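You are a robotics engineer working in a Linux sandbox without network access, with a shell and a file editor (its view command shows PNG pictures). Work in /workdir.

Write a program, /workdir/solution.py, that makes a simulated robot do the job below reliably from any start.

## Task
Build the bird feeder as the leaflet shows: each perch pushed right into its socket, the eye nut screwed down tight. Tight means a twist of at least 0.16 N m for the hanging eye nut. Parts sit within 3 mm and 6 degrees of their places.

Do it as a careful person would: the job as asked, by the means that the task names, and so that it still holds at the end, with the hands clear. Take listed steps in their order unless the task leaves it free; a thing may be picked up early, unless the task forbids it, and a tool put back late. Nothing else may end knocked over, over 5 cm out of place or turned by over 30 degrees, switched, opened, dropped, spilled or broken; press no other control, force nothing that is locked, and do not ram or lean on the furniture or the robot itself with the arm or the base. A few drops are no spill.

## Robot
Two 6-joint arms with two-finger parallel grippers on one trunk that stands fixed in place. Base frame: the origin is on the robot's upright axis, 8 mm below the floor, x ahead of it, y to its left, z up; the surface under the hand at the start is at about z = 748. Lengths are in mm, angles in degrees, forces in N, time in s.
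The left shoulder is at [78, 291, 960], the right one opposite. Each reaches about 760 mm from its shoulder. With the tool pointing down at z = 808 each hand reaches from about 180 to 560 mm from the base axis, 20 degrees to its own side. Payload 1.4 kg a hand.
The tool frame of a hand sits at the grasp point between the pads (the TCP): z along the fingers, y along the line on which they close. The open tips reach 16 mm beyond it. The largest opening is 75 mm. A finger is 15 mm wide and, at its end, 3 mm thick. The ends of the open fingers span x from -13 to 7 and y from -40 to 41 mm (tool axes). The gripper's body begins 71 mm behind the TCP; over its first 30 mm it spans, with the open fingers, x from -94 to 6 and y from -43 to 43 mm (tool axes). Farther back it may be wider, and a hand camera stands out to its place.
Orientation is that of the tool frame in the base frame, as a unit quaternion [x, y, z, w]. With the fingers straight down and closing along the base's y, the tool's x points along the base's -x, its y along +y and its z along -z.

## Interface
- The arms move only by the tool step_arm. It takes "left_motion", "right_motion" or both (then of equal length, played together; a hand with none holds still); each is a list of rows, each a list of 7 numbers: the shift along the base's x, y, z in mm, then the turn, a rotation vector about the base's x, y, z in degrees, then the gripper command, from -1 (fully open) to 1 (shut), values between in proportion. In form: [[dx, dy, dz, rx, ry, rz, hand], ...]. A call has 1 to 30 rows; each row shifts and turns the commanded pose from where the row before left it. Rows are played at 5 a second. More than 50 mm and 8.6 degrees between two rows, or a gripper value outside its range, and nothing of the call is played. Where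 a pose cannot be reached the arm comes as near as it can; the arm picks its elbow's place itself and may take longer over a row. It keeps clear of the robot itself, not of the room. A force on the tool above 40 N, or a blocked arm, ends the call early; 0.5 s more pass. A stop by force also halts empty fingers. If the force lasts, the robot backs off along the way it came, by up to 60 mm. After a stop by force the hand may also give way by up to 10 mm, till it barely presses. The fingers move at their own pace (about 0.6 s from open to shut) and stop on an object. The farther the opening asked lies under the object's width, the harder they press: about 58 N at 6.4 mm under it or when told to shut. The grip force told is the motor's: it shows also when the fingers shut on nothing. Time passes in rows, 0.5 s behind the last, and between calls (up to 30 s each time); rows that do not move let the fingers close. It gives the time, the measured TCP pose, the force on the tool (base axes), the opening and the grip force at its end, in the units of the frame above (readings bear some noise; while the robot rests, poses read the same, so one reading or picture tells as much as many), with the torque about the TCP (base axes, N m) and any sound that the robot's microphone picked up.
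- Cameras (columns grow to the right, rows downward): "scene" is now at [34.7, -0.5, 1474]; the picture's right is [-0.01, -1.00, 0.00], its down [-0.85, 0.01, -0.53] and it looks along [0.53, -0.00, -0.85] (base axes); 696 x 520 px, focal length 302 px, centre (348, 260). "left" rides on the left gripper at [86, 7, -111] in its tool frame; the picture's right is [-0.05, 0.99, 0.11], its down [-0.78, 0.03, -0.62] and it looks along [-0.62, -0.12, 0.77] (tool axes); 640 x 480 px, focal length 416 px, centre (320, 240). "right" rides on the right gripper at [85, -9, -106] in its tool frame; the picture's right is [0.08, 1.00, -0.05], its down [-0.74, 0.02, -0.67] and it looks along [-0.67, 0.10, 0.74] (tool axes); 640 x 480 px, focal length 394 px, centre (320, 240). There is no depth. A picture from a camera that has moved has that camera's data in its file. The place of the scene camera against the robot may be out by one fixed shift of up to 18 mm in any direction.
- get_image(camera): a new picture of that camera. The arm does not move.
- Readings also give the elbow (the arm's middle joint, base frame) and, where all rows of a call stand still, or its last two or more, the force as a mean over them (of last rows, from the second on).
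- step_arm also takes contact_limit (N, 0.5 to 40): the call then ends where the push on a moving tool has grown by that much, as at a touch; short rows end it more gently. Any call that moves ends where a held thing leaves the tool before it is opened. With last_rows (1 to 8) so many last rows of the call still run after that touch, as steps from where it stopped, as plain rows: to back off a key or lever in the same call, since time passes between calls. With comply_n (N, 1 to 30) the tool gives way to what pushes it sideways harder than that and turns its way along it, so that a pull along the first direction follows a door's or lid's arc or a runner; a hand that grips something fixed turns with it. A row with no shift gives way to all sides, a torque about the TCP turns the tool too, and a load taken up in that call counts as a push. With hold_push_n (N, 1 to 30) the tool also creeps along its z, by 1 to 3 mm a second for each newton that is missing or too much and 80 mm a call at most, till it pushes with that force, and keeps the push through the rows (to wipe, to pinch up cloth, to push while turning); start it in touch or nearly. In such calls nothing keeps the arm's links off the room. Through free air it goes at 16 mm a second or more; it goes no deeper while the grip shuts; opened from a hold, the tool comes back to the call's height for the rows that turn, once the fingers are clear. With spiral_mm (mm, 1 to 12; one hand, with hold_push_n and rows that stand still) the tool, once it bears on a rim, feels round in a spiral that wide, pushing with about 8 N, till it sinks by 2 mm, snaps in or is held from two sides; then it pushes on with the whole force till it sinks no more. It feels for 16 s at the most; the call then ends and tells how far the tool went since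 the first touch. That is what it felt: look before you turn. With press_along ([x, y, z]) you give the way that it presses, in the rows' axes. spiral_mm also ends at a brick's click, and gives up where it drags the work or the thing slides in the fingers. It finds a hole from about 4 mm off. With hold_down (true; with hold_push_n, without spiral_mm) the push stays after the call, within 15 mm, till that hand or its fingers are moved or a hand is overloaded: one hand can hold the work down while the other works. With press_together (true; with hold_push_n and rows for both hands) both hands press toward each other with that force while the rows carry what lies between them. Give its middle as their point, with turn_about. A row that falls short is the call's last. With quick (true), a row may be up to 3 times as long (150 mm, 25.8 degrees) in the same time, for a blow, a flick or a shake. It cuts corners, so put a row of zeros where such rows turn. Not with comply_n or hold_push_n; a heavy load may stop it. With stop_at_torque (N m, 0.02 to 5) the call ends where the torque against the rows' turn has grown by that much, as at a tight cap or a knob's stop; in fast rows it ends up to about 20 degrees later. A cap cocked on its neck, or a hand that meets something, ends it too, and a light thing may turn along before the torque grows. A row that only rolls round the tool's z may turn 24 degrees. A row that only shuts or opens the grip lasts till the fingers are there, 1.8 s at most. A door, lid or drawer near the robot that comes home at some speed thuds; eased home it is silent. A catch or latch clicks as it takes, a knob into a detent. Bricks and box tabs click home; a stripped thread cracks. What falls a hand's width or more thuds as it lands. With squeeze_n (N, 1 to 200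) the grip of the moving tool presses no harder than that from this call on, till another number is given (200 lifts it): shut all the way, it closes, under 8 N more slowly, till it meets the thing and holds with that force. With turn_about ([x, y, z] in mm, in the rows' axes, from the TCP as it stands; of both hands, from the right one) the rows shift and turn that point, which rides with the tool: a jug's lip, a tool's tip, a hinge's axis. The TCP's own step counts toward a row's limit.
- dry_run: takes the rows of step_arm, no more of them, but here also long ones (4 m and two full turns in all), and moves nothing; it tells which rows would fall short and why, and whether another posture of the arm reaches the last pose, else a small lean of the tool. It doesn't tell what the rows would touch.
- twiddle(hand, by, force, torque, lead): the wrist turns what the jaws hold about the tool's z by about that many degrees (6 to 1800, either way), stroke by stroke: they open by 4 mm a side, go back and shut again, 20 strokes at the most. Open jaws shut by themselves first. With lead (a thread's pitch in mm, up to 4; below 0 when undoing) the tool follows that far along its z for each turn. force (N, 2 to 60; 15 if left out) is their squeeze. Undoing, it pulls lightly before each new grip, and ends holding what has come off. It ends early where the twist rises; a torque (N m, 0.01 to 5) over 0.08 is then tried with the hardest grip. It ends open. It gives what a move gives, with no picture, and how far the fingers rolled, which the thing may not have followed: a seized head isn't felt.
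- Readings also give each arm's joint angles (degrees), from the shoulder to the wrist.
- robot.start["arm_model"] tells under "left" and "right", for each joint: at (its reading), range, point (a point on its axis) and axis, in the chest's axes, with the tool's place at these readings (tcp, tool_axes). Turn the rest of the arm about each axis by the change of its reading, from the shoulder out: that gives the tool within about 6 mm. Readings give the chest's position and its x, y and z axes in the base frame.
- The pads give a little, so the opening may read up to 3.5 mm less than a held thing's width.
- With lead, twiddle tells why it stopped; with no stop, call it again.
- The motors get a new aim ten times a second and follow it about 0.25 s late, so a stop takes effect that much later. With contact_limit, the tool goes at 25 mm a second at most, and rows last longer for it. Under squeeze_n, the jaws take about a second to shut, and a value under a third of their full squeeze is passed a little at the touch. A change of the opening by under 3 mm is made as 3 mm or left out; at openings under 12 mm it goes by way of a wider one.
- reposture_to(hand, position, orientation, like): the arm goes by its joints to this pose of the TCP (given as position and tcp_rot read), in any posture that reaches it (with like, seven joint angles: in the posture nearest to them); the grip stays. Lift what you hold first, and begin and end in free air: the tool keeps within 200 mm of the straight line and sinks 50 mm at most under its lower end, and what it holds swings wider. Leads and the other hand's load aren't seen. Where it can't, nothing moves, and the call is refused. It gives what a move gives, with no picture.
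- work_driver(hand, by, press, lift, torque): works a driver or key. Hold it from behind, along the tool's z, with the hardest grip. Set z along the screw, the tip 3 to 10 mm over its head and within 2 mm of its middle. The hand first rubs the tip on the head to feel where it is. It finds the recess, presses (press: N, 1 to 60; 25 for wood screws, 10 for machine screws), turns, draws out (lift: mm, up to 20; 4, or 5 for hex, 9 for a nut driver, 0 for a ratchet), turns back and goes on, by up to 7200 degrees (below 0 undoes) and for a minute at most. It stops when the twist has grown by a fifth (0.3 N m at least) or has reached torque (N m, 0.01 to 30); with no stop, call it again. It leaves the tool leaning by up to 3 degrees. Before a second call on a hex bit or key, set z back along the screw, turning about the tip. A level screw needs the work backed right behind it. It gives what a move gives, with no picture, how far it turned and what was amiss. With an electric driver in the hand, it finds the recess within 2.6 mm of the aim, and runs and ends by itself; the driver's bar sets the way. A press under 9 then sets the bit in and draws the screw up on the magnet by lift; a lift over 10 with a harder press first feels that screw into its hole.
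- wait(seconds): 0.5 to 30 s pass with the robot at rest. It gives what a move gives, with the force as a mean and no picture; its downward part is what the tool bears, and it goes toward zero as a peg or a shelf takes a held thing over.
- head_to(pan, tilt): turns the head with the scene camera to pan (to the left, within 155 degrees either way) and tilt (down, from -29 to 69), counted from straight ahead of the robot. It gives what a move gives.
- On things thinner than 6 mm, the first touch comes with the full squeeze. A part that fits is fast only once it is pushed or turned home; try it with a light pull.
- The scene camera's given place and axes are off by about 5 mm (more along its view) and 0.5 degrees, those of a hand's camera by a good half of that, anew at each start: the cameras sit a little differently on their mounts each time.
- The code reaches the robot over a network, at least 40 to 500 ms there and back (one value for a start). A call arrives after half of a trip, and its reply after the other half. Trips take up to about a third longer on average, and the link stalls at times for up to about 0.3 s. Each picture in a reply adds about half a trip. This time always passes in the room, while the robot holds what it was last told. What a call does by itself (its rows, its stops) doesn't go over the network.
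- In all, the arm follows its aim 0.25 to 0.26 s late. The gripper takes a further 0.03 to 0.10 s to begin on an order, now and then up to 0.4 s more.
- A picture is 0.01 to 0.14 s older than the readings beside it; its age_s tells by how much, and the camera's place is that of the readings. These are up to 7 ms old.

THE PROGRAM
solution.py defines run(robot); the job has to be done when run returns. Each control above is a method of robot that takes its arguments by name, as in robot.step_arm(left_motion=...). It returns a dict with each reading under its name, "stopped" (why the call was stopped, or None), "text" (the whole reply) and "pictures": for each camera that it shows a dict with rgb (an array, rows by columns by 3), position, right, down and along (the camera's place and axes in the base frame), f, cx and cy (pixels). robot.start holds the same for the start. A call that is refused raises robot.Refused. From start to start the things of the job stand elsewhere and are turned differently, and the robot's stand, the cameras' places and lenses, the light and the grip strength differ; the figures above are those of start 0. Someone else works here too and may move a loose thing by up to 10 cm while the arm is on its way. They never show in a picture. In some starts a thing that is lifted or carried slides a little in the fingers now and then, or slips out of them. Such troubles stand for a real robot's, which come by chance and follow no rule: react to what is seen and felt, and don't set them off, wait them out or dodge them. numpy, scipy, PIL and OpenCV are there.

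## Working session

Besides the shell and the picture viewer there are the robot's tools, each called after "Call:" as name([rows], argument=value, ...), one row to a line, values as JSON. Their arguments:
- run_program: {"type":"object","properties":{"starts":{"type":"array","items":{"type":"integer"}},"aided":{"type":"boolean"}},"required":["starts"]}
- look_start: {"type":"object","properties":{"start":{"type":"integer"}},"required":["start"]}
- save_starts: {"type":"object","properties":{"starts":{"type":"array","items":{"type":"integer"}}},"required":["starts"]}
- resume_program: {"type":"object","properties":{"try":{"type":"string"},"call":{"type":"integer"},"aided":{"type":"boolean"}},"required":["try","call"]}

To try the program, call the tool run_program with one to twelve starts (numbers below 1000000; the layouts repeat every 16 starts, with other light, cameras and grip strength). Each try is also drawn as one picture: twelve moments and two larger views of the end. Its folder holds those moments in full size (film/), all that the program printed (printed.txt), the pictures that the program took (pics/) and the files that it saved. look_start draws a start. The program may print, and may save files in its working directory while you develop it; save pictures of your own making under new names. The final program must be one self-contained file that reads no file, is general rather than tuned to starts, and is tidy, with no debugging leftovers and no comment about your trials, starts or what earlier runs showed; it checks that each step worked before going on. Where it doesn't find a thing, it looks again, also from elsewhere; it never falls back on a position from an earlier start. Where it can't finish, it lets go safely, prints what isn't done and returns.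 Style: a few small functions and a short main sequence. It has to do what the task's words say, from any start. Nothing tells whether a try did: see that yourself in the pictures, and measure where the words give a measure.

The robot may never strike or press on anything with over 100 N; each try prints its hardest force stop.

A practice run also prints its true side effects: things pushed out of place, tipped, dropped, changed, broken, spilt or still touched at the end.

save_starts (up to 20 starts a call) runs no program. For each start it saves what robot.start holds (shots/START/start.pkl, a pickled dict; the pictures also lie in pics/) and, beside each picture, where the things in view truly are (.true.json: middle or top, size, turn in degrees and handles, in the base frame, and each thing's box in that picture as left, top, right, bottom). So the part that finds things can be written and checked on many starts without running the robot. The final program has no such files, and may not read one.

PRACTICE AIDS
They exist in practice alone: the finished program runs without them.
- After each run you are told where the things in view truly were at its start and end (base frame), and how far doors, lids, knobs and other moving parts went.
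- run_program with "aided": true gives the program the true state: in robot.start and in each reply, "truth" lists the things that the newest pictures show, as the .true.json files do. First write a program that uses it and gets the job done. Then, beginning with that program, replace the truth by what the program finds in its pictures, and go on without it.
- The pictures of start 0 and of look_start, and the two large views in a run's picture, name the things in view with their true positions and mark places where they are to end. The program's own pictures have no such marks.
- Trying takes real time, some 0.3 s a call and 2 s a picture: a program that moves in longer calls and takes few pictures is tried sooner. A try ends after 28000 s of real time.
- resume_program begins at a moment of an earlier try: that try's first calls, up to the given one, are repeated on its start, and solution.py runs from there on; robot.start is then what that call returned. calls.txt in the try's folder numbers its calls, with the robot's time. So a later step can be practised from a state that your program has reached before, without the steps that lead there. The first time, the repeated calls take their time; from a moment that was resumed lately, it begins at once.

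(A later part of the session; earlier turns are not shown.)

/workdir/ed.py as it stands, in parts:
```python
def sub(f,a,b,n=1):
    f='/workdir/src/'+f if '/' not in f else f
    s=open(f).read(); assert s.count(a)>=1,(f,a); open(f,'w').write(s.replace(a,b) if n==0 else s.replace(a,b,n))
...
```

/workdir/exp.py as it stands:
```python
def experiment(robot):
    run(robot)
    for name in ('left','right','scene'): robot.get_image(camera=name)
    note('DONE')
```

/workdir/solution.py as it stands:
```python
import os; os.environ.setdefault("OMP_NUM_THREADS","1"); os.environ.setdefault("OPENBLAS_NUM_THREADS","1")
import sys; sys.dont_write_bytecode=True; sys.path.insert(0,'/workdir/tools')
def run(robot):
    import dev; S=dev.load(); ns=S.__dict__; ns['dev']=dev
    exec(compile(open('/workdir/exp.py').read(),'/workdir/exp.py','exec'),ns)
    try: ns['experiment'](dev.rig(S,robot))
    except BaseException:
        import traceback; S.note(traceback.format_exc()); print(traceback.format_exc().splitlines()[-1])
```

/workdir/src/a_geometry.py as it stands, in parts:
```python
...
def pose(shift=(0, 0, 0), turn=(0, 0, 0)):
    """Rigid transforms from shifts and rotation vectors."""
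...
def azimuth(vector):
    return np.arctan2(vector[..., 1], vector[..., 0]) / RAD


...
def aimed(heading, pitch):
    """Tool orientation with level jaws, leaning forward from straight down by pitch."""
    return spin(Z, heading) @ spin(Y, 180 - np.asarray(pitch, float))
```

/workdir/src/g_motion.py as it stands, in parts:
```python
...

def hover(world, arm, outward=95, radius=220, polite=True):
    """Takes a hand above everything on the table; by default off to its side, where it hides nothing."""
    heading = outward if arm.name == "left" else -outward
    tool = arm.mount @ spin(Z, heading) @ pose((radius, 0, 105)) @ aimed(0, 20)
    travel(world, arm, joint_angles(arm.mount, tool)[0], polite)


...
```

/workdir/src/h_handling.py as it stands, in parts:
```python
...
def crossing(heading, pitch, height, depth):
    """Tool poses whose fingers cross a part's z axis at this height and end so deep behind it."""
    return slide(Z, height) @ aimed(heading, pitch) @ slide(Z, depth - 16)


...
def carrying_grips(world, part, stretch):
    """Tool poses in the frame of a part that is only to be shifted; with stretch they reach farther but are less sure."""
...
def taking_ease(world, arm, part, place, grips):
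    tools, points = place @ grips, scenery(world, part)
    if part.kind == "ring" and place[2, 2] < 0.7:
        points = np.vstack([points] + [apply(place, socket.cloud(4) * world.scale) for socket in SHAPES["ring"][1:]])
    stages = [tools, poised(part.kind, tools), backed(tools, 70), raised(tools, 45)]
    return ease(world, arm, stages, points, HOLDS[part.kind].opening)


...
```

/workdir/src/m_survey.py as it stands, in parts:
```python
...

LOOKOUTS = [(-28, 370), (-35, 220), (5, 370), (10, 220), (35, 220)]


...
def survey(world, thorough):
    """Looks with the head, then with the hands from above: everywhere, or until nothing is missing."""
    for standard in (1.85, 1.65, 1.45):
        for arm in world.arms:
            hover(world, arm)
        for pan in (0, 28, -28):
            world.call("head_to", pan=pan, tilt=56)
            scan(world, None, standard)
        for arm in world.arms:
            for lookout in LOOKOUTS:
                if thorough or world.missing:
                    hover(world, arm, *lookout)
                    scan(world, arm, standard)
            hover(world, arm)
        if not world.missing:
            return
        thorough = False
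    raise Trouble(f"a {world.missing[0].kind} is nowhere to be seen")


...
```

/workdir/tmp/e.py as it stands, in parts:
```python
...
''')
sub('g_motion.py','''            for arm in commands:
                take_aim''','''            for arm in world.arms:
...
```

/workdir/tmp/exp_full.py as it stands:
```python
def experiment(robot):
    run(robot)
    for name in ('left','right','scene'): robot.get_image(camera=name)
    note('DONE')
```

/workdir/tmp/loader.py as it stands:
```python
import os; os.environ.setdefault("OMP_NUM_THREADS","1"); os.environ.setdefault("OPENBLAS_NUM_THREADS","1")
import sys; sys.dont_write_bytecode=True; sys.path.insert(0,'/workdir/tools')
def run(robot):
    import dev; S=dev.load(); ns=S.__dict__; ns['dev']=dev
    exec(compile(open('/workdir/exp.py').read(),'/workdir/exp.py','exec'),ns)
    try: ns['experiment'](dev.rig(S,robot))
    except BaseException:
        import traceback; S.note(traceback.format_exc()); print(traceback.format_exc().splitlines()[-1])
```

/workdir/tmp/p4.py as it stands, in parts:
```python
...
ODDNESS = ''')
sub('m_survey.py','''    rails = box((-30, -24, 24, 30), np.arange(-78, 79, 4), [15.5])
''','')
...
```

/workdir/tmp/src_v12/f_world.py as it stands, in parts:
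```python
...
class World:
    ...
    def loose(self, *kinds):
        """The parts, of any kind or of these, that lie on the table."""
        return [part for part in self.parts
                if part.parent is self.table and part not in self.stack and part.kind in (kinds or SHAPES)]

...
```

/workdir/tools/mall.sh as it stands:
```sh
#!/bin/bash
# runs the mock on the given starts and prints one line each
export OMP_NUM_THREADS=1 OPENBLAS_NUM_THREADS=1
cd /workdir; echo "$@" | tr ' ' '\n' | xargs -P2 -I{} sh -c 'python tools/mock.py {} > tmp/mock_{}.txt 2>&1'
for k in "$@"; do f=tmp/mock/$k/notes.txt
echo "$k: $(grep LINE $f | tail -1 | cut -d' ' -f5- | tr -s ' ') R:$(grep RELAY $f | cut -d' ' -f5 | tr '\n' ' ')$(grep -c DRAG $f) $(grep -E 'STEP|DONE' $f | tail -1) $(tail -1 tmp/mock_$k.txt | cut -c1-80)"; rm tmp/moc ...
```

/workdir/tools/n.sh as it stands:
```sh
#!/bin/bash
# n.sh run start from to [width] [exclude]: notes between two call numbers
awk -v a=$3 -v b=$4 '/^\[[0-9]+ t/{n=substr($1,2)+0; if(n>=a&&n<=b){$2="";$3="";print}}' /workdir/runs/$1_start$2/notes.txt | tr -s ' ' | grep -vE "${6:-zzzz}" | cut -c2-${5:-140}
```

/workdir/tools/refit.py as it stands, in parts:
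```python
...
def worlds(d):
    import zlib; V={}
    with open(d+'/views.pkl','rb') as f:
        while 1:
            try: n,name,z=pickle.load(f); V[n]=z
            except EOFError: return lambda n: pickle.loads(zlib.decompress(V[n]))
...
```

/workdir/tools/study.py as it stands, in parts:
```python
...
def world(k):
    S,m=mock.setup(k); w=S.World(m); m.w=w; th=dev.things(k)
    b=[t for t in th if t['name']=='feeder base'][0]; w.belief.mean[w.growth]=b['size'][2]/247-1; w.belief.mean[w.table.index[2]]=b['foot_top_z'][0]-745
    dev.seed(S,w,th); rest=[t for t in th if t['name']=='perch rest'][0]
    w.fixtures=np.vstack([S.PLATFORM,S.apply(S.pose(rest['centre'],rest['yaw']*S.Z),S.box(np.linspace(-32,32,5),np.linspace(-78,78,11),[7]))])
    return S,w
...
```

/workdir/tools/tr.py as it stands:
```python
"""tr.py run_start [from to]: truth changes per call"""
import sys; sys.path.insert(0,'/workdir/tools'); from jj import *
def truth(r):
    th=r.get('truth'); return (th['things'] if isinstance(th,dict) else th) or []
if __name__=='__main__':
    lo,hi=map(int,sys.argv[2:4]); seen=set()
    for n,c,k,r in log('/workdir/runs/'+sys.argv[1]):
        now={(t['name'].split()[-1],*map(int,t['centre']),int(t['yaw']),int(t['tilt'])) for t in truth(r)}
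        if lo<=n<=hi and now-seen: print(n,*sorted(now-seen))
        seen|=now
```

```bash
cd /workdir && export OMP_NUM_THREADS=1 PYTHONPATH=$PYTHONPATH:/workdir; cat > tmp/p6.py <<'EOF'
from ed import *
sub('g_motion.py','def hover(world, arm, outward=95, radius=220, polite=True):','def hover(world, arm, outward=95, radius=220, pitch=20, polite=True):')
sub('g_motion.py','pose((radius, 0, 105)) @ aimed(0, 20)','pose((radius, 0, 105)) @ aimed(0, pitch)')
sub('m_survey.py','LOOKOUTS = [(-28, 370), (-35, 220), (5, 370), (10, 220), (35, 220)]','''LOOKOUTS = [(-28, 370), (-35, 220), (5, 370), (10, 220), (35, 220)]
NEAR_LOOKOUTS = [(0, 160, 10), (-55, 220, 10)]''')
sub('m_survey.py','''            for lookout in LOOKOUTS:
                if thorough or world.missing:''','''            for lookout in LOOKOUTS + NEAR_LOOKOUTS:
                if thorough and lookout in LOOKOUTS or world.missing:''')
EOF
python tmp/p6.py; grep -n "hover(" src/*.py | grep -v "def " | cut -c1-120; timeout 570 tools/mall.sh 0 1 2 3 4 5 6 7 | cut -c1-200; grep -h TROUBLE tmp/mock/[0-7]/notes.txt | cut -c1-200
```

```text
src/g_motion.py:187:        hover(world, world.other(arm), polite=False)
src/g_motion.py:209:        hover(world, world.other(arm), polite=False)
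src/g_motion.py:304:    hover(world, arm)
src/g_motion.py:310:        hover(world, arm)
src/m_survey.py:29:            hover(world, arm)
src/m_survey.py:36:                    hover(world, arm, *lookout)
src/m_survey.py:38:            hover(world, arm)
src/z_main.py:66:        hover(world, arm)
0: 80 [0 0 0 0 0 0 1 0 5 3 4 0 0 2 0 0 0 0] R:nut 0 [596 t1141 w19] DONE 
1: 100 [0 0 0 1 0 0 0 4 7 6 7 7 4 2 0 0 0 0] R:nut 0 [589 t1132 w21] DONE 
2: 80 [0 0 1 0 0 0 0 2 3 0 0 0 0 2 0 0 0 0] R:nut 0 [585 t1095 w18] DONE 
3: 100 [0 0 0 0 0 0 0 4 4 4 5 5 2 0 0 0 0 0] R:nut 0 [597 t1123 w18] DONE 
4: 140 [0 0 0 0 0 0 0 0 0 0 1 0 0 0 3 2 0 0] R:nut 0 [571 t1033 w18] DONE 
5: 100 [1 0 0 0 0 1 2 3 2 1 4 4 0 0 0 0 2 0] R:nut 0 [595 t1100 w20] DONE 
6: 100 [1 0 1 0 0 0 0 5 5 6 7 6 5 2 0 0 0 0] R:nut 0 [584 t1091 w22] DONE 
7: 70 [0 0 0 0 0 0 3 5 0 0 1 0 0 0 0 0 0 0] R:nut 0 [589 t1102 w16] DONE 
```

```bash
cd /workdir && export OMP_NUM_THREADS=1 PYTHONPATH=$PYTHONPATH:/workdir; timeout 570 tools/mall.sh 8 9 10 11 12 13 14 15 | cut -c1-200; grep -h TROUBLE tmp/mock/{8,9,10,11,12,13,14,15}/notes.txt | cut -c1-200; ls tools
```

```text
8: 80 [0 0 0 0 0 1 4 5 6 5 1 3 0 0 2 0 1 0] R:tube nut 0 [612 t1172 w18] DONE 
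9: 90 [0 0 0 0 0 0 2 2 4 5 0 0 0 0 0 0 0 0] R:ring ring tube 0 [612 t1144 w18] DONE 
10: 80 [0 0 0 0 0 0 0 0 3 2 1 0 2 2 0 0 0 0] R:nut 0 [586 t1109 w17] DONE 
11: 110 [0 0 0 0 0 0 0 2 0 0 3 4 1 0 0 0 0 0] R:0 [571 t1064 w13] DONE 
12: 60 [1 0 0 0 0 2 3 2 1 0 1 0 0 0 0 0 0 1] R:0 [581 t1109 w17] DONE 
13: 100 [0 0 0 0 0 0 3 5 5 5 5 5 3 0 0 0 0 0] R:0 [565 t1047 w16] DONE 
14: 110 [0 0 0 0 0 0 0 0 0 3 0 4 2 2 0 0 0 0] R:nut 0 [581 t1083 w16] DONE 
15: 120 [0 0 1 0 1 0 0 0 0 2 0 2 2 0 0 0 0 0] R:nut 1 [596 t1118 w17] DONE 
aid.py
ba.py
ba2.py
bench.py
boxpnp.py
build.py
common.py
creep.py
dev.py
dz.py
ed.py
em.py
em2.py
em3.py
em4.py
far.py
fin.py
jd.py
jj.py
jl.py
kin.py
lag.py
lagfit.py
lib0.py
mall.sh
mock.py
mont.py
mp.py
n.sh
ns.py
nut.py
ov.py
plot.py
pp.py
pr.py
refit.py
sl.py
snd.py
stiff.py
study.py
study2.py
t1.py
t2.py
tab.py
tp.py
tr.py
vis.py
why.py
wr.py
```

```bash
cd /workdir && rm -rf tmp/src_v13 && cp -r src tmp/src_v13 && cmp solution.py tmp/loader.py && cmp exp.py tmp/exp_full.py && echo ok
```

```text
ok
```

Call:
run_program(starts=[146,148,150,152,155,156,157,158,160,161,163,165], aided=true)

```text
start 146: the simulator could not run this start; take another

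start 148: the program ran to its end; ended at 1506 s after 759 calls; force stops 0; side effects: none; picture: runs/048_start148/film.png
truly, at the start (base frame, mm): feeder base middle [366.0, 108.0, 860.0], turned 155.0 degrees; seed cone middle [289.0, 362.0, 759.0], turned -154.0 degrees; port ring middle [401.0, 233.0, 770.0], turned 10.0 degrees; wooden perch middle [289.0, -93.0, 758.0], turned -91.0 degrees; wooden perch middle [327.0, -93.0, 758.0], turned 90.0 degrees; seed tube middle [410.0, 338.0, 766.0], turned -41.0 degrees; port ring middle [543.0, 164.0, 770.0], turned -8.0 degrees; wooden perch middle [366.0, -93.0, 758.0], turned 90.0 degrees; wooden perch middle [405.0, -93.0, 758.0], turned -90.0 degrees; seed tube middle [378.0, 466.0, 766.0], turned -98.0 degrees; tube lid middle [334.0, -221.0, 753.0], turned -171.0 degrees; rain roof middle [551.0, -13.0, 759.0], turned 153.0 degrees; hanging eye nut middle [498.0, -200.0, 749.0], turned 50.0 degrees; perch rest middle [347.0, -93.0, 750.0], turned -90.0 degrees
truly, at the end (base frame, mm): feeder base middle [365.0, 110.0, 860.0], turned 152.0 degrees; seed cone middle [365.0, 111.0, 762.0], turned 172.0 degrees; port ring middle [364.0, 110.0, 774.0], turned -42.0 degrees; wooden perch middle [319.0, 152.0, 851.0], turned -42.0 degrees; wooden perch middle [409.0, 69.0, 851.0], turned 137.0 degrees; seed tube middle [364.0, 110.0, 819.0], turned -74.0 degrees; port ring middle [364.0, 110.0, 865.0], turned -42.0 degrees; wooden perch middle [319.0, 151.0, 760.0], turned 137.0 degrees; wooden perch middle [410.0, 69.0, 760.0], turned -43.0 degrees; rain roof middle [365.0, 110.0, 950.0], turned 171.0 degrees; hanging eye nut middle [365.0, 110.0, 988.0], turned 55.0 degrees
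The feeder is built.

start 150: the program ran to its end; ended at 2304 s after 1017 calls; force stops 0; side effects: none; picture: runs/048_start150/film.png
truly, at the start (base frame, mm): feeder base middle [468.0, 106.0, 863.0], turned -20.0 degrees; seed cone middle [470.0, 240.0, 761.0], turned 110.0 degrees; port ring middle [495.0, 347.0, 772.0], turned -8.0 degrees; wooden perch middle [367.0, -160.0, 760.0], turned 83.0 degrees; wooden perch middle [406.0, -157.0, 760.0], turned 83.0 degrees; seed tube middle [372.0, 282.0, 768.0], turned 53.0 degrees; port ring middle [569.0, 298.0, 772.0], turned -104.0 degrees; wooden perch middle [442.0, -161.0, 760.0], turned -97.0 degrees; wooden perch middle [478.0, -165.0, 760.0], turned -97.0 degrees; seed tube middle [388.0, 447.0, 768.0], turned 16.0 degrees; tube lid middle [481.0, -275.0, 756.0], turned -40.0 degrees; rain roof middle [588.0, -110.0, 761.0], turned -44.0 degrees; hanging eye nut middle [706.0, -214.0, 752.0], turned -15.0 degrees; perch rest middle [424.0, -159.0, 752.0], turned -97.0 degrees
truly, at the end (base frame, mm): feeder base middle [469.0, 104.0, 863.0], turned -20.0 degrees; port ring middle [468.0, 105.0, 867.0], turned -82.0 degrees; wooden perch middle [458.0, 164.0, 763.0], turned 100.0 degrees; wooden perch middle [476.0, 43.0, 853.0], turned 97.0 degrees; seed tube middle [468.0, 105.0, 822.0], turned 9.0 degrees; port ring middle [469.0, 104.0, 777.0], turned -80.0 degrees; wooden perch middle [480.0, 44.0, 763.0], turned -80.0 degrees; wooden perch middle [459.0, 166.0, 853.0], turned -81.0 degrees; rain roof middle [468.0, 104.0, 953.0], turned -80.0 degrees; hanging eye nut middle [469.0, 104.0, 991.0], turned 141.0 degrees
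The feeder is built.

start 152: the program ran to its end; ended at 1888 s after 904 calls; force stops 0; side effects: none; picture: runs/048_start152/film.png
truly, at the start (base frame, mm): feeder base middle [534.0, -105.0, 878.0], turned -14.0 degrees; seed cone middle [387.0, 74.0, 767.0], turned -107.0 degrees; port ring middle [477.0, 95.0, 779.0], turned -38.0 degrees; wooden perch middle [327.0, -226.0, 765.0], turned 76.0 degrees; wooden perch middle [360.0, -235.0, 765.0], turned 76.0 degrees; seed tube middle [725.0, 28.0, 775.0], turned 140.0 degrees; port ring middle [523.0, 262.0, 779.0], turned 159.0 degrees; wooden perch middle [393.0, -243.0, 765.0], turned -107.0 degrees; wooden perch middle [426.0, -251.0, 765.0], turned 76.0 degrees; seed tube middle [477.0, 389.0, 775.0], turned -90.0 degrees; tube lid middle [321.0, -405.0, 761.0], turned -110.0 degrees; rain roof middle [562.0, -343.0, 767.0], turned -88.0 degrees; hanging eye nut middle [432.0, -337.0, 757.0], turned 95.0 degrees; perch rest middle [376.0, -239.0, 756.0], turned -104.0 degrees
truly, at the end (base frame, mm): feeder base middle [533.0, -88.0, 878.0], turned -34.0 degrees; port ring middle [533.0, -89.0, 784.0], turned -125.0 degrees; wooden perch middle [572.0, -34.0, 769.0], turned 56.0 degrees; wooden perch middle [495.0, -145.0, 867.0], turned 57.0 degrees; seed tube middle [533.0, -89.0, 833.0], turned 120.0 degrees; port ring middle [532.0, -89.0, 883.0], turned 55.0 degrees; wooden perch middle [570.0, -34.0, 867.0], turned -125.0 degrees; wooden perch middle [494.0, -144.0, 769.0], turned 54.0 degrees; rain roof middle [533.0, -88.0, 976.0], turned -101.0 degrees; hanging eye nut middle [533.0, -88.0, 1018.0], turned -150.0 degrees
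The feeder is built.

start 155: the program ran to its end; ended at 1838 s after 856 calls; force stops 0; side effects: none; picture: runs/048_start155/film.png
truly, at the start (base frame, mm): feeder base middle [592.0, 35.0, 853.0], turned -116.0 degrees; seed cone middle [345.0, -221.0, 748.0], turned 104.0 degrees; port ring middle [468.0, 162.0, 759.0], turned -27.0 degrees; wooden perch middle [366.0, -126.0, 747.0], turned 101.0 degrees; wooden perch middle [400.0, -120.0, 747.0], turned 101.0 degrees; seed tube middle [401.0, 297.0, 755.0], turned -80.0 degrees; port ring middle [509.0, 245.0, 759.0], turned -24.0 degrees; wooden perch middle [434.0, -113.0, 747.0], turned 101.0 degrees; wooden perch middle [468.0, -106.0, 747.0], turned -79.0 degrees; seed tube middle [439.0, 425.0, 755.0], turned -137.0 degrees; tube lid middle [682.0, 179.0, 743.0], turned -58.0 degrees; rain roof middle [605.0, -208.0, 749.0], turned -137.0 degrees; hanging eye nut middle [439.0, -309.0, 739.0], turned -7.0 degrees; perch rest middle [417.0, -116.0, 739.0], turned -79.0 degrees
truly, at the end (base frame, mm): feeder base middle [595.0, 45.0, 853.0], turned -125.0 degrees; port ring middle [594.0, 45.0, 764.0], turned -82.0 degrees; wooden perch middle [585.0, 108.0, 750.0], turned 99.0 degrees; wooden perch middle [603.0, -18.0, 750.0], turned 97.0 degrees; seed tube middle [594.0, 45.0, 811.0], turned -105.0 degrees; port ring middle [593.0, 45.0, 857.0], turned -83.0 degrees; wooden perch middle [585.0, 108.0, 843.0], turned 98.0 degrees; wooden perch middle [601.0, -19.0, 843.0], turned -84.0 degrees; rain roof middle [595.0, 46.0, 945.0], turned -116.0 degrees; hanging eye nut middle [595.0, 45.0, 985.0], turned 22.0 degrees
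The feeder is built.

start 156: the program ran to its end; ended at 1479 s after 720 calls; force stops 0; side effects: none; picture: runs/048_start156/film.png
truly, at the start (base frame, mm): feeder base middle [472.0, -67.0, 874.0], turned -117.0 degrees; seed cone middle [639.0, 38.0, 764.0], turned -149.0 degrees; port ring middle [626.0, 244.0, 776.0], turned -101.0 degrees; wooden perch middle [432.0, -201.0, 761.0], turned -86.0 degrees; wooden perch middle [466.0, -199.0, 761.0], turned 94.0 degrees; seed tube middle [637.0, 409.0, 771.0], turned 160.0 degrees; port ring middle [467.0, 163.0, 776.0], turned 177.0 degrees; wooden perch middle [499.0, -196.0, 761.0], turned 94.0 degrees; wooden perch middle [533.0, -194.0, 761.0], turned -86.0 degrees; seed tube middle [512.0, 351.0, 771.0], turned -175.0 degrees; tube lid middle [653.0, -122.0, 758.0], turned -39.0 degrees; rain roof middle [757.0, -324.0, 764.0], turned -11.0 degrees; hanging eye nut middle [546.0, -346.0, 754.0], turned -6.0 degrees; perch rest middle [483.0, -198.0, 752.0], turned -86.0 degrees
truly, at the end (base frame, mm): feeder base middle [480.0, -63.0, 874.0], turned -126.0 degrees; port ring middle [479.0, -63.0, 879.0], turned -138.0 degrees; wooden perch middle [528.0, -18.0, 766.0], turned -138.0 degrees; port ring middle [480.0, -63.0, 781.0], turned 43.0 degrees; wooden perch middle [430.0, -108.0, 864.0], turned 43.0 degrees; wooden perch middle [431.0, -109.0, 766.0], turned -137.0 degrees; seed tube middle [479.0, -63.0, 830.0], turned 57.0 degrees; rain roof middle [480.0, -64.0, 971.0], turned 31.0 degrees; hanging eye nut middle [480.0, -63.0, 1013.0], turned -60.0 degrees
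The feeder is built.

start 157: the program ran to its end; ended at 1859 s after 869 calls; force stops 0; side effects: none; picture: runs/048_start157/film.png
truly, at the start (base frame, mm): feeder base middle [470.0, 15.0, 878.0], turned 103.0 degrees; seed cone middle [560.0, 193.0, 768.0], turned 27.0 degrees; port ring middle [372.0, 245.0, 780.0], turned -33.0 degrees; wooden perch middle [247.0, -182.0, 765.0], turned 93.0 degrees; wooden perch middle [284.0, -180.0, 765.0], turned 93.0 degrees; seed tube middle [482.0, 410.0, 776.0], turned 68.0 degrees; port ring middle [572.0, 351.0, 780.0], turned -27.0 degrees; wooden perch middle [322.0, -178.0, 765.0], turned -87.0 degrees; wooden perch middle [359.0, -153.0, 765.0], turned 83.0 degrees; seed tube middle [317.0, 134.0, 776.0], turned 29.0 degrees; tube lid middle [308.0, -381.0, 762.0], turned -28.0 degrees; rain roof middle [492.0, -191.0, 768.0], turned 112.0 degrees; hanging eye nut middle [437.0, -359.0, 758.0], turned 177.0 degrees; perch rest middle [303.0, -179.0, 757.0], turned -87.0 degrees
truly, at the end (base frame, mm): feeder base middle [469.0, 16.0, 878.0], turned 101.0 degrees; port ring middle [469.0, 16.0, 785.0], turned -82.0 degrees; wooden perch middle [459.0, 82.0, 770.0], turned 99.0 degrees; wooden perch middle [460.0, 82.0, 868.0], turned 97.0 degrees; port ring middle [469.0, 16.0, 883.0], turned -82.0 degrees; wooden perch middle [477.0, -50.0, 868.0], turned -83.0 degrees; wooden perch middle [477.0, -51.0, 770.0], turned 96.0 degrees; seed tube middle [468.0, 16.0, 834.0], turned -23.0 degrees; rain roof middle [470.0, 16.0, 976.0], turned 86.0 degrees; hanging eye nut middle [469.0, 16.0, 1017.0], turned 46.0 degrees
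The feeder is built.

start 158: the program ran to its end; ended at 1429 s after 733 calls; force stops 0; side effects: none; picture: runs/048_start158/film.png
truly, at the start (base frame, mm): feeder base middle [490.0, 263.0, 867.0], turned -67.0 degrees; seed cone middle [475.0, -114.0, 762.0], turned 105.0 degrees; port ring middle [292.0, 247.0, 773.0], turned -77.0 degrees; wooden perch middle [314.0, -20.0, 761.0], turned -71.0 degrees; wooden perch middle [348.0, -8.0, 761.0], turned -71.0 degrees; seed tube middle [370.0, 437.0, 769.0], turned 140.0 degrees; port ring middle [461.0, 500.0, 773.0], turned -22.0 degrees; wooden perch middle [382.0, 3.0, 761.0], turned -71.0 degrees; wooden perch middle [415.0, 15.0, 761.0], turned -70.0 degrees; seed tube middle [297.0, 604.0, 769.0], turned -28.0 degrees; tube lid middle [262.0, 469.0, 756.0], turned 97.0 degrees; rain roof middle [556.0, 93.0, 762.0], turned 3.0 degrees; hanging eye nut middle [583.0, -87.0, 752.0], turned 167.0 degrees; perch rest middle [365.0, -3.0, 752.0], turned -71.0 degrees
truly, at the end (base frame, mm): feeder base middle [489.0, 263.0, 867.0], turned -70.0 degrees; port ring middle [489.0, 263.0, 778.0], turned -83.0 degrees; wooden perch middle [495.0, 200.0, 857.0], turned -83.0 degrees; wooden perch middle [480.0, 327.0, 857.0], turned -83.0 degrees; seed tube middle [488.0, 264.0, 825.0], turned 96.0 degrees; port ring middle [488.0, 263.0, 872.0], turned -84.0 degrees; wooden perch middle [498.0, 200.0, 764.0], turned -82.0 degrees; wooden perch middle [481.0, 327.0, 764.0], turned -83.0 degrees; seed tube middle [489.0, 264.0, 918.0], turned -63.0 degrees; rain roof middle [489.0, 263.0, 960.0], turned -2.0 degrees; hanging eye nut middle [489.0, 263.0, 1000.0], turned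 -118.0 degrees
The feeder is built.

start 160: the program ran to its end; ended at 1869 s after 795 calls; force stops 0; side effects: none; picture: runs/048_start160/film.png
truly, at the start (base frame, mm): feeder base middle [489.0, 36.0, 872.0], turned -95.0 degrees; seed cone middle [506.0, 286.0, 766.0], turned -88.0 degrees; port ring middle [655.0, 134.0, 777.0], turned 169.0 degrees; wooden perch middle [252.0, -49.0, 765.0], turned 51.0 degrees; wooden perch middle [282.0, -73.0, 765.0], turned 56.0 degrees; seed tube middle [401.0, 169.0, 773.0], turned -105.0 degrees; port ring middle [740.0, 235.0, 777.0], turned 173.0 degrees; wooden perch middle [311.0, -97.0, 765.0], turned 56.0 degrees; wooden perch middle [341.0, -120.0, 765.0], turned -129.0 degrees; seed tube middle [605.0, 255.0, 773.0], turned -61.0 degrees; tube lid middle [260.0, -266.0, 760.0], turned -158.0 degrees; rain roof middle [444.0, -171.0, 766.0], turned -118.0 degrees; hanging eye nut middle [365.0, -301.0, 756.0], turned 71.0 degrees; perch rest middle [297.0, -85.0, 756.0], turned -129.0 degrees
truly, at the end (base frame, mm): feeder base middle [483.0, 36.0, 872.0], turned -103.0 degrees; port ring middle [483.0, 36.0, 782.0], turned 80.0 degrees; wooden perch middle [494.0, 99.0, 768.0], turned 80.0 degrees; wooden perch middle [497.0, 99.0, 862.0], turned 77.0 degrees; seed tube middle [482.0, 37.0, 829.0], turned -78.0 degrees; port ring middle [483.0, 36.0, 876.0], turned 78.0 degrees; wooden perch middle [472.0, -27.0, 768.0], turned 81.0 degrees; wooden perch middle [470.0, -26.0, 862.0], turned -101.0 degrees; rain roof middle [483.0, 36.0, 965.0], turned -112.0 degrees; hanging eye nut middle [483.0, 36.0, 1005.0], turned -42.0 degrees
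The feeder is built.

start 161: the program ran to its end; ended at 2072 s after 860 calls; force stops 0; side effects: none; picture: runs/048_start161/film.png
truly, at the start (base frame, mm): feeder base middle [434.0, 95.0, 861.0], turned -92.0 degrees; port ring middle [755.0, 127.0, 770.0], turned 33.0 degrees; wooden perch middle [308.0, -173.0, 758.0], turned 52.0 degrees; wooden perch middle [338.0, -197.0, 758.0], turned -128.0 degrees; seed tube middle [554.0, -6.0, 767.0], turned -105.0 degrees; port ring middle [677.0, 252.0, 770.0], turned 76.0 degrees; wooden perch middle [368.0, -220.0, 758.0], turned -128.0 degrees; wooden perch middle [398.0, -244.0, 758.0], turned -128.0 degrees; seed tube middle [661.0, 48.0, 767.0], turned 75.0 degrees; tube lid middle [248.0, -391.0, 754.0], turned -1.0 degrees; rain roof middle [537.0, -166.0, 760.0], turned -12.0 degrees; hanging eye nut middle [493.0, -286.0, 750.0], turned 129.0 degrees; perch rest middle [353.0, -208.0, 750.0], turned -128.0 degrees
truly, at the end (base frame, mm): feeder base middle [433.0, 94.0, 861.0], turned -92.0 degrees; port ring middle [1083.0, 178.0, 770.0], turned -14.0 degrees; wooden perch middle [309.0, -174.0, 758.0], turned 52.0 degrees; wooden perch middle [444.0, 34.0, 761.0], turned -79.0 degrees; seed tube middle [433.0, 94.0, 820.0], turned -61.0 degrees; port ring middle [433.0, 94.0, 775.0], turned 100.0 degrees; wooden perch middle [368.0, -221.0, 758.0], turned -128.0 degrees; wooden perch middle [422.0, 154.0, 761.0], turned -79.0 degrees; seed tube middle [661.0, 48.0, 767.0], turned 75.0 degrees; tube lid middle [248.0, -391.0, 754.0], turned -1.0 degrees; rain roof middle [537.0, -166.0, 760.0], turned -12.0 degrees; hanging eye nut middle [493.0, -286.0,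 750.0], turned 129.0 degrees
Gave up at upper ring: a ring is nowhere to be seen. Not done: upper ring, third perch, fourth perch, lining up the perches, upper tube, lid, roof, eye nut, tightening the nut, finding the perches again, checking perch 1, checking perch 2, checking perch 3, checking perch 4

start 163: the program ran to its end; ended at 1635 s after 754 calls; force stops 0; side effects: none; picture: runs/048_start163/film.png
truly, at the start (base frame, mm): feeder base middle [528.0, 56.0, 877.0], turned 102.0 degrees; seed cone middle [348.0, 401.0, 766.0], turned 148.0 degrees; port ring middle [537.0, 329.0, 778.0], turned 7.0 degrees; wooden perch middle [415.0, -125.0, 763.0], turned -93.0 degrees; wooden perch middle [452.0, -127.0, 763.0], turned 87.0 degrees; seed tube middle [483.0, 235.0, 774.0], turned 26.0 degrees; port ring middle [490.0, 419.0, 778.0], turned 49.0 degrees; wooden perch middle [489.0, -129.0, 763.0], turned -93.0 degrees; wooden perch middle [527.0, -131.0, 763.0], turned -91.0 degrees; seed tube middle [445.0, 526.0, 774.0], turned -17.0 degrees; tube lid middle [607.0, -241.0, 760.0], turned -165.0 degrees; rain roof middle [435.0, -279.0, 767.0], turned 172.0 degrees; hanging eye nut middle [601.0, -124.0, 756.0], turned -21.0 degrees; perch rest middle [471.0, -128.0, 755.0], turned -93.0 degrees
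truly, at the end (base frame, mm): feeder base middle [528.0, 58.0, 877.0], turned 106.0 degrees; port ring middle [527.0, 58.0, 783.0], turned -66.0 degrees; wooden perch middle [500.0, 120.0, 866.0], turned -66.0 degrees; wooden perch middle [499.0, 120.0, 768.0], turned 116.0 degrees; seed tube middle [527.0, 59.0, 832.0], turned 17.0 degrees; port ring middle [527.0, 59.0, 882.0], turned -67.0 degrees; wooden perch middle [553.0, -2.0, 866.0], turned -66.0 degrees; wooden perch middle [555.0, -2.0, 768.0], turned -65.0 degrees; seed tube middle [527.0, 59.0, 931.0], turned -136.0 degrees; rain roof middle [527.0, 59.0, 974.0], turned -97.0 degrees; hanging eye nut middle [528.0, 58.0, 1016.0], turned -63.0 degrees
The feeder is built.

start 165: the program ran to its end; ended at 920 s after 436 calls; force stops 0; side effects: none; picture: runs/048_start165/film.png
truly, at the start (base frame, mm): feeder base middle [456.0, -102.0, 863.0], turned 160.0 degrees; seed cone middle [420.0, 133.0, 754.0], turned -34.0 degrees; port ring middle [641.0, 149.0, 766.0], turned -70.0 degrees; wooden perch middle [374.0, -235.0, 753.0], turned 83.0 degrees; wooden perch middle [408.0, -240.0, 753.0], turned -101.0 degrees; seed tube middle [577.0, 6.0, 762.0], turned 85.0 degrees; port ring middle [702.0, -70.0, 766.0], turned 54.0 degrees; wooden perch middle [442.0, -244.0, 753.0], turned 83.0 degrees; wooden perch middle [476.0, -249.0, 753.0], turned 86.0 degrees; seed tube middle [454.0, 275.0, 762.0], turned -53.0 degrees; rain roof middle [621.0, -209.0, 755.0], turned -7.0 degrees; hanging eye nut middle [508.0, -394.0, 744.0], turned -52.0 degrees; perch rest middle [425.0, -242.0, 744.0], turned -97.0 degrees
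truly, at the end (base frame, mm): feeder base middle [455.0, -103.0, 863.0], turned 160.0 degrees; port ring middle [454.0, -102.0, 868.0], turned -78.0 degrees; wooden perch middle [442.0, -38.0, 756.0], turned 101.0 degrees; wooden perch middle [468.0, -166.0, 853.0], turned -77.0 degrees; seed tube middle [454.0, -103.0, 820.0], turned 144.0 degrees; port ring middle [454.0, -103.0, 771.0], turned 100.0 degrees; wooden perch middle [466.0, -168.0, 756.0], turned 100.0 degrees; wooden perch middle [550.0, -34.0, 740.0], turned 5.0 degrees; seed tube middle [454.0, 275.0, 762.0], turned -53.0 degrees; tube lid middle [640.0, -408.0, 748.0], turned -140.0 degrees; rain roof middle [621.0, -209.0, 755.0], turned -7.0 degrees; hanging eye nut middle [508.0, -394.0, 744.0], turned -52.0 degrees
Gave up at fourth perch: there is no way to shift the perch. Not done: fourth perch, lining up the perches, upper tube, lid, roof, eye nut, tightening the nut, finding the perches again, checking perch 1, checking perch 2, checking perch 3, checking perch 4
```

```bash
cd /workdir; grep -E "TROUBLE|DRAG|LOST|REFUSED|STOPPED|LAG|ASIDE|RELAY" runs/048*/notes.txt | grep -v "STOPPED.*held thing left" | grep -v "RELAY nut" | sed 's/runs.048_start//; s/.notes.txt//' | cut -c1-150; grep -c SWING runs/048*/notes.txt | sed 's/runs.048_start//; s/.notes.txt//' | tr '\n' ' '; grep "TRUE UP" runs/048*/notes.txt | sed 's/runs.048_start//; s/.notes.txt.*UP//' | tr '\n' ';'
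```

```text
150:[592 t1323 w2716] TROUBLE the nut does not go in
150:[604 t1354 w2767] ASIDE nut 13.23 0 [380.   -70.   757.75]
150:[723 t1660 w3709] TROUBLE the nut does not go in
150:[735 t1690 w3757] ASIDE nut 10.91 0 [450.   -70.   757.73]
150:[989 t2237 w5183] TROUBLE Traceback (most recent call last):
152:[220 t440 w764] RELAY tube 18.64 left [560.   100.   747.14] -35.6 9
152:[389 t796 w1398] TROUBLE the jaws missed the perch
152:[518 t1114 w2286] TROUBLE the tube is caught on the rod
152:[529 t1140 w2328] ASIDE tube 10.22 0 [460.    30.   747.15]
155:[241 t493 w787] STOPPED stopped in row 20 (left hand): the arm was blocked (arm near the other arm); the commanded pose is now the measured one []
155:[241 t493 w787] REFUSED left
155:[241 t493 w787] REFUSED right
157:[176 t354 w542] TROUBLE a perch is not home
157:[797 t1680 w3436] TROUBLE the perch cannot be made out
157:[817 t1728 w3483] TROUBLE the perch cannot be made out
157:[832 t1766 w3517] TROUBLE Traceback (most recent call last):
157:[847 t1804 w3552] TROUBLE Traceback (most recent call last):
158:[706 t1368 w2768] TROUBLE Traceback (most recent call last):
161:[33 t85 w125] TROUBLE the cone is not where it was
161:[266 t594 w884] RELAY ring 33.8 left [ 410.   -110.    741.98] 8.66 9
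161:[278 t631 w920] TROUBLE a move ended early (stopped in row 18 (left hand): the held thing left the tool; the commanded pose is now the measured on
161:[395 t927 w1286] TROUBLE a ring is nowhere to be seen
161:[510 t1209 w1638] TROUBLE a ring is nowhere to be seen
161:[625 t1498 w1986] TROUBLE a ring is nowhere to be seen
161:[740 t1778 w2314] TROUBLE a ring is nowhere to be seen
161:[855 t2068 w2647] TROUBLE a ring is nowhere to be seen
165:[355 t750 w1446] RELAY perch 43.44 right [570.    20.   741.86] 3.71 12
165:[376 t819 w1527] TROUBLE the perch is not where it was
165:[387 t842 w1553] TROUBLE there is no way to shift the perch
165:[398 t860 w1577] TROUBLE there is no way to shift the perch
165:[409 t879 w1601] TROUBLE there is no way to shift the perch
165:[420 t898 w1629] TROUBLE there is no way to shift the perch
165:[431 t917 w1654] TROUBLE there is no way to shift the perch
148:2 150:4 152:5 155:10 156:0 157:1 158:3 160:10 161:3 163:0 165:0 148 1.81;150 1.7;152 -2.08;152 -0.43;155 -3.7;155 -10.47;155 -0.56;156 1.22;157 0.22;158 -1.11;160 -0.92;163 -0.1;
```

```bash
cd /workdir && grep -A22 "TROUBLE Traceback" runs/048_start158/notes.txt | grep -vE "^\[|\^\^" | tail -8 | cut -c1-170;  grep -h -A30 "TROUBLE Traceback" runs/048_start15[07]/notes.txt | grep -E "Error" | cut -c1-170; tools/n.sh 048 165 350 388 150 "settle|seek|watch|trial|scene"; tools/n.sh 048 161 266 279 150 "seek|watch|trial|scene"; export OMP_NUM_THREADS=1 PYTHONPATH=$PYTHONPATH:/workdir; python tools/tr.py 048_start161 266 290 | cut -c1-200;  python tools/tr.py 048_start165 355 380 | cut -c1-200
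```

```text
  File "/workdir/src/j_perch.py", line 260, in check_perch
    fit_perch(world, socket)
  File "/workdir/src/j_perch.py", line 207, in fit_perch
    make_room(world)
  File "/workdir/src/j_perch.py", line 74, in make_room
    nearest = min(world.loose(*set(KIT) - {"perch"}), key=lambda part: norm((part.cloud() - here)[:, :2], axis=1).min())
ValueError: min() iterable argument is empty

ValueError: min() iterable argument is empty
ValueError: min() iterable argument is empty
ValueError: min() iterable argument is empty
353 stand by 20.0 300 20 0.67
355 look355 right base:.56/8 ring:.44/5! tube:.97/1 ring:.84/6 base:.70/0 ring:.51/6 tube:.59/11 ring:.84/3 base:.69/1 ring:.51/6! tube:.87/1 ring:.8
355 look355 right perch:.99/0
355 PERCHED -0.12 101.6 0.81
355 CHECKPOINT third_perch call 355
355 STEP fourth perch
355 PERCH 3 12.57 left
355 RELAY perch 43.44 right [570. 20. 741.86] 3.71 12
357 look357 right base:.79/2 roof:.97/13 ring:.75/2 ring:.76/6 tube:.65/5 tube:.56/10 perch:.86/10 perch:.87/54! perch:.42/10! perch:.42/10! perch:.9
360 look359 right perch:.96/4
361 grip perch 6.8 [-0.31 0.47 -0.29 -0.02 -0.02 0.05]
371 look366 right roof:.87/0 perch:.94/2
371 look371 right base:.96/4 roof:.94/0 perch:.98/1
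371 FETCH perch 15.3 left 4.21 40.0
375 look375 left base:.98/7 roof:.95/0 ring:.87/3 ring:.76/35 tube:.81/0 perch:.98/38 perch:.29/6! perch:.29/6! perch:.31/17!
375 found perch 2.18 [554.1 -40. 742.22]
376 TROUBLE the perch is not where it was
387 PERCH 3 12.59 left
387 TROUBLE there is no way to shift the perch
266 look265 left base:.85/0 ring:.65/5
266 look266 right base:.87/12 ring:.57/1
266 look265 left tube:.76/0
266 look266 right tube:.84/3
266 PLACED tube [ 0.41 -0.06 0.08] 0.12 -58.64
266 CHECKPOINT lower_tube call 266
266 STEP upper ring
266 RELAY ring 33.8 left [ 410. -110. 741.98] 8.66 9
269 look268 left ring:.76/1 tube:.84/6
269 settle [ 2.65 1.14 3.03 -0.06 -0.49 0.13]
270 settle [ 0.27 1.47 0.28 -0.02 -0.14 0.05]
272 look271 left ring:.88/1
272 settle [ 0.44 0.06 -0.75 0.07 -0.09 -0.02]
273 grip ring 54.5 [ 0.38 0.24 0.05 0.12 -0.04 0.02]
276 STOPPED stopped in row 18 (left hand): the held thing left the tool; the commanded pose is now the measured one []
277 aimed left
278 aimed right
278 TROUBLE a move ended early (stopped in row 18 (left hand): the held thing left the tool; the commanded pose is now the measured one)
273 ('ring', 755, 128, 770, 33, 0)
274 ('ring', 756, 127, 820, 33, 1)
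275 ('box', 1154, 280, 836, -128, 0) ('ring', 757, 127, 822, 33, 1)
276 ('ring', 1089, 174, 776, -11, 76)
277 ('ring', 1083, 178, 770, -14, 90)
361 ('perch', 474, -240, 755, 95, 46)
362 ('perch', 475, -240, 799, 95, 46)
364 ('perch', 575, 26, 845, 3, 49)
365 ('perch', 561, 24, 786, 4, 46)
367 ('perch', 563, 27, 742, 4, 46)
369 ('perch', 563, 27, 740, 5, 45)
374 ('perch', 550, -34, 740, 5, 108)
```

```bash
cd /workdir && export OMP_NUM_THREADS=1 PYTHONPATH=$PYTHONPATH:/workdir; grep -E "FETCH perch|PERCH |LINE" runs/048_start165/notes.txt | cut -c1-120; python tools/tr.py 048_start165 30 355 | grep -oE "^[0-9]+|'perch', [0-9]+, -2[0-9]+, 7[5-9][0-9], [-0-9]+" | grep -B1 perch | grep -v '^--' | tr '\n' ' ' | cut -c1-900; echo; grep -h "RELAY" runs/0{33,36,39,41,44,45,47,48}*/notes.txt | awk '{print $5}' | sort | uniq -c; cat > tmp/e25.py <<'EOF'
import sys; sys.path.insert(0,'/workdir/tools'); from refit import *
w=worlds('/workdir/runs/048_start161')(268); p=w.loose('ring')[0]
for st in (0,.3,.5,.7,1,1.3): print(st,[S.taking_ease(w,a,p,p.pose(),S.carrying_grips(w,p,st)).max().round(1) for a in w.arms])
w=worlds('/workdir/runs/048_start165')(385); p=w.loose('perch')[0]
for h in (-40,-30,-20,0,20,30,40): print(h,[S.taking_ease(w,a,p,p.pose(),S.crossing(h+0*np.arange(6),np.array([0,20,30,40,50,60]),0,1)).round(1) for a in w.arms])
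print(S.azimuth(p.pose()[:3,0]))
EOF
python tmp/e25.py
```

```text
[36 t82 w130] LINE 100 [0 2 0 0 0 0 2 3 2 1 4 4 0 0 1 0 1 1]
[119 t246 w354] PERCH 0 1.79 right
[119 t246 w354] FETCH perch 2.82 right 82.6 40.0
[171 t352 w587] PERCH 1 5.42 left
[171 t352 w587] FETCH perch 2.95 left -97.95 40.0
[305 t645 w1088] PERCH 2 8.88 right
[305 t645 w1089] FETCH perch 6.63 right 78.9 40.0
[355 t750 w1445] PERCH 3 12.57 left
[371 t795 w1500] FETCH perch 15.3 left 4.21 40.0
[387 t842 w1553] PERCH 3 12.59 left
[398 t860 w1577] PERCH 3 12.52 left
[409 t879 w1601] PERCH 3 12.52 left
[420 t898 w1629] PERCH 3 12.52 left
[431 t917 w1654] PERCH 3 12.52 left
125 'perch', 374, -235, 753, 82 'perch', 440, -244, 753, 82 126 'perch', 440, -244, 798, 82 127 'perch', 475, -209, 778, 100 131 'perch', 474, -201, 760, 100 'perch', 476, -249, 753, 86 132 'perch', 476, -248, 753, 86 133 'perch', 476, -248, 753, 86 134 'perch', 474, -200, 760, 100 'perch', 476, -248, 752, 85 143 'perch', 370, -235, 753, 83 'perch', 404, -239, 753, -100 'perch', 477, -240, 754, 97 144 'perch', 366, -236, 752, 84 'perch', 400, -240, 752, -99 'perch', 473, -240, 754, 99 147 'perch', 365, -237, 753, 84 'perch', 399, -241, 753, -99 'perch', 472, -241, 754, 98 148 'perch', 364, -237, 753, 84 'perch', 398, -241, 753, -99 'perch', 471, -242, 754, 99 178 'perch', 363, -236, 753, 83 'perch', 397, -240, 753, -99 'perch', 470, -241, 754, 99 179 'perch', 363, -232, 753, 82 'perch', 396, -237, 753, -101 'perch', 470, -240, 754, 97 180 'perch', 365, -233, 753, 84 'perch', 401, -235, 7

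      3 cone
      1 lid
     45 nut
      8 perch
     23 ring
     14 tube
0 [np.float64(1.0), np.float64(-86.0)]
0.3 [np.float64(6.3), np.float64(-76.8)]
0.5 [np.float64(7.8), np.float64(-75.0)]
0.7 [np.float64(9.3), np.float64(-73.3)]
1 [np.float64(11.5), np.float64(-70.6)]
1.3 [np.float64(12.4), np.float64(-68.0)]
-40 [array([-123.2,  -30.3,   12.3,    2.5,   -9.4,  -27.2]), array([-59.1, -16.3,   0.6,   2.1,  -9.4, -22.1])]
-30 [array([-122.9,  -30.6,   12.3,    2.6,   -9.3,  -27.2]), array([-65.4,  -9.1,   0.8,   2.6,  -9.3, -22.1])]
-20 [array([-121.4,  -32.3,   10.7,    2.7,   -9.2,  -27.1]), array([-70.8,  -4.8,  -3.8,   2.7,  -9.2, -22.1])]
0 [array([-114.9,  -39.8,   -4.8,   -9.2,  -19.1,  -27.1]), array([-78.8, -19.8, -15.2, -13.6, -20. , -22.1])]
20 [array([-104.3,  -51.9,  -29.4,   -8.4,  -39.4,  -39.2]), array([-82.3, -19.7, -30.2, -28.2, -39.6, -40. ])]
30 [array([-97.9, -59.3, -44.5, -31.5, -20.6, -16.6]), array([-82.2, -19.7, -34.9, -36. , -38.6, -39.8])]
40 [array([-90.9, -67.9, -61.9, -60.1, -63.3, -72.5]), array([-81. , -19.8, -34.3, -36.9, -34.9, -39.9])]
3.023177728618512
```

```bash
cd /workdir && export OMP_NUM_THREADS=1 PYTHONPATH=$PYTHONPATH:/workdir; python - <<'EOF'
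import sys; sys.path.insert(0,'/workdir/tools'); from refit import *
for n,c,k,r in log('/workdir/runs/048_start161'):
    if 273<=n<=277:
        rows=np.array(k.get('left_motion',k.get('right_motion',[[0]*7])))
        print(n,c,list(k),len(rows),r['t'],r['left_position'],r['left_grip_width'],r['left_gripper_force'],[l[:150] for l in r['text'].splitlines() if 'sound' in l.lower() or 'hear' in l])
        if n==276: print(np.cumsum(rows[:,:3],0)[1::2].round().astype(int).tolist())
EOF
cat tools/sl.py | head -30
```

```text
273 step_arm ['left_motion', 'squeeze_n'] 2 615.9 [757.4, 125.6, 790.0] 54.5 22.3 []
274 step_arm ['left_motion'] 5 617.8 [758.7, 125.3, 840.4] 54.5 21.9 []
275 step_arm ['right_motion'] 27 624.2 [759.3, 125.1, 842.7] 54.5 22.0 []
276 step_arm ['left_motion'] 25 629.2 [530.1, -53.2, 1106.1] 27.5 0.1 ['heard: thud, thud']
[[-16, -14, 45], [-36, -23, 88], [-48, -52, 137], [-80, -86, 197], [-125, -111, 252], [-181, -124, 301], [-228, -126, 331], [-230, -159, 265], [-246, -192, 195], [-270, -218, 124], [-304, -235, 53], [-344, -243, -15]]
277 reposture_to ['hand', 'position', 'orientation', 'like'] 1 630.3 [531.2, -51.7, 1106.3] 5.4 0.0 []
"""sl.py run start..: true centre of the load against the belief at grasp time, in tool axes; prints first value and jumps"""
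import sys; sys.path.insert(0,'/workdir/tools'); from refit import *
from tr import truth
import dev
MID=dict(ring=29,tube=24.75,cone=17.4,lid=11.85,roof=17.7,nut=22.3,perch=0,base=123.5)
for st in sys.argv[2:]:
    d=f'/workdir/runs/{sys.argv[1]}_start{st}'; W=worlds(d); V=[n for n,_,_ in pictures(d)]
    G={n:t.split()[1] for n,t in notes(d) if t.startswith('grip ')}; L=list(log(d)); out=[]
    for i,(n,c,k,r) in enumerate(L):
        if n not in G: continue
        name=[a for a in('left','right') if a+'_motion' in k][0]; w=W(min([v for v in V if v>n] or V[-1:])); a={x.name:x for x in w.arms}[name]
        if not a.load: continue
        c0=S.apply(a.load.local(),MID[a.load.kind]*w.scale*S.Z); last=None; txt=[]
        for n2,c2,k2,r2 in L[i:]:
            if name+'_position' not in r2: continue
            if k2.get(name+'_motion') and k2[name+'_motion'][-1][6]<1 or r2.get('stopped'): break
            a.follow(a.reading(r2)); T=a.pose(); th=[t for t in truth(r2) if dev.KIND.get(t['name'])==G[n]]
            e=min([S.apply(S.inv(T),np.array(t['centre']))-c0 for t in th] or [np.full(3,99)],key=S.norm)
            b=[t for t in truth(r2) if t['name']=='feeder base']
            if b and last is None: off=np.r_[b[0]['centre'][:2],b[0]['foot_top_z'][0]]-S.origin(w.stack[0].pose())
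            e=e-T[:3,:3].T@off
            if S.norm(e)>45: continue
            if last is None and S.norm(e)>6: txt.append(f'at grip {e.round().astype(int)}')
            if last is not None and S.norm(e-last)>4.5: txt.append(f'{n2}({len(k2.get(name+"_motion",[]))}):{(e-last).round().astype(int)}')
            last=e
        if txt: print(st,n,G[n],*txt[:5])
```

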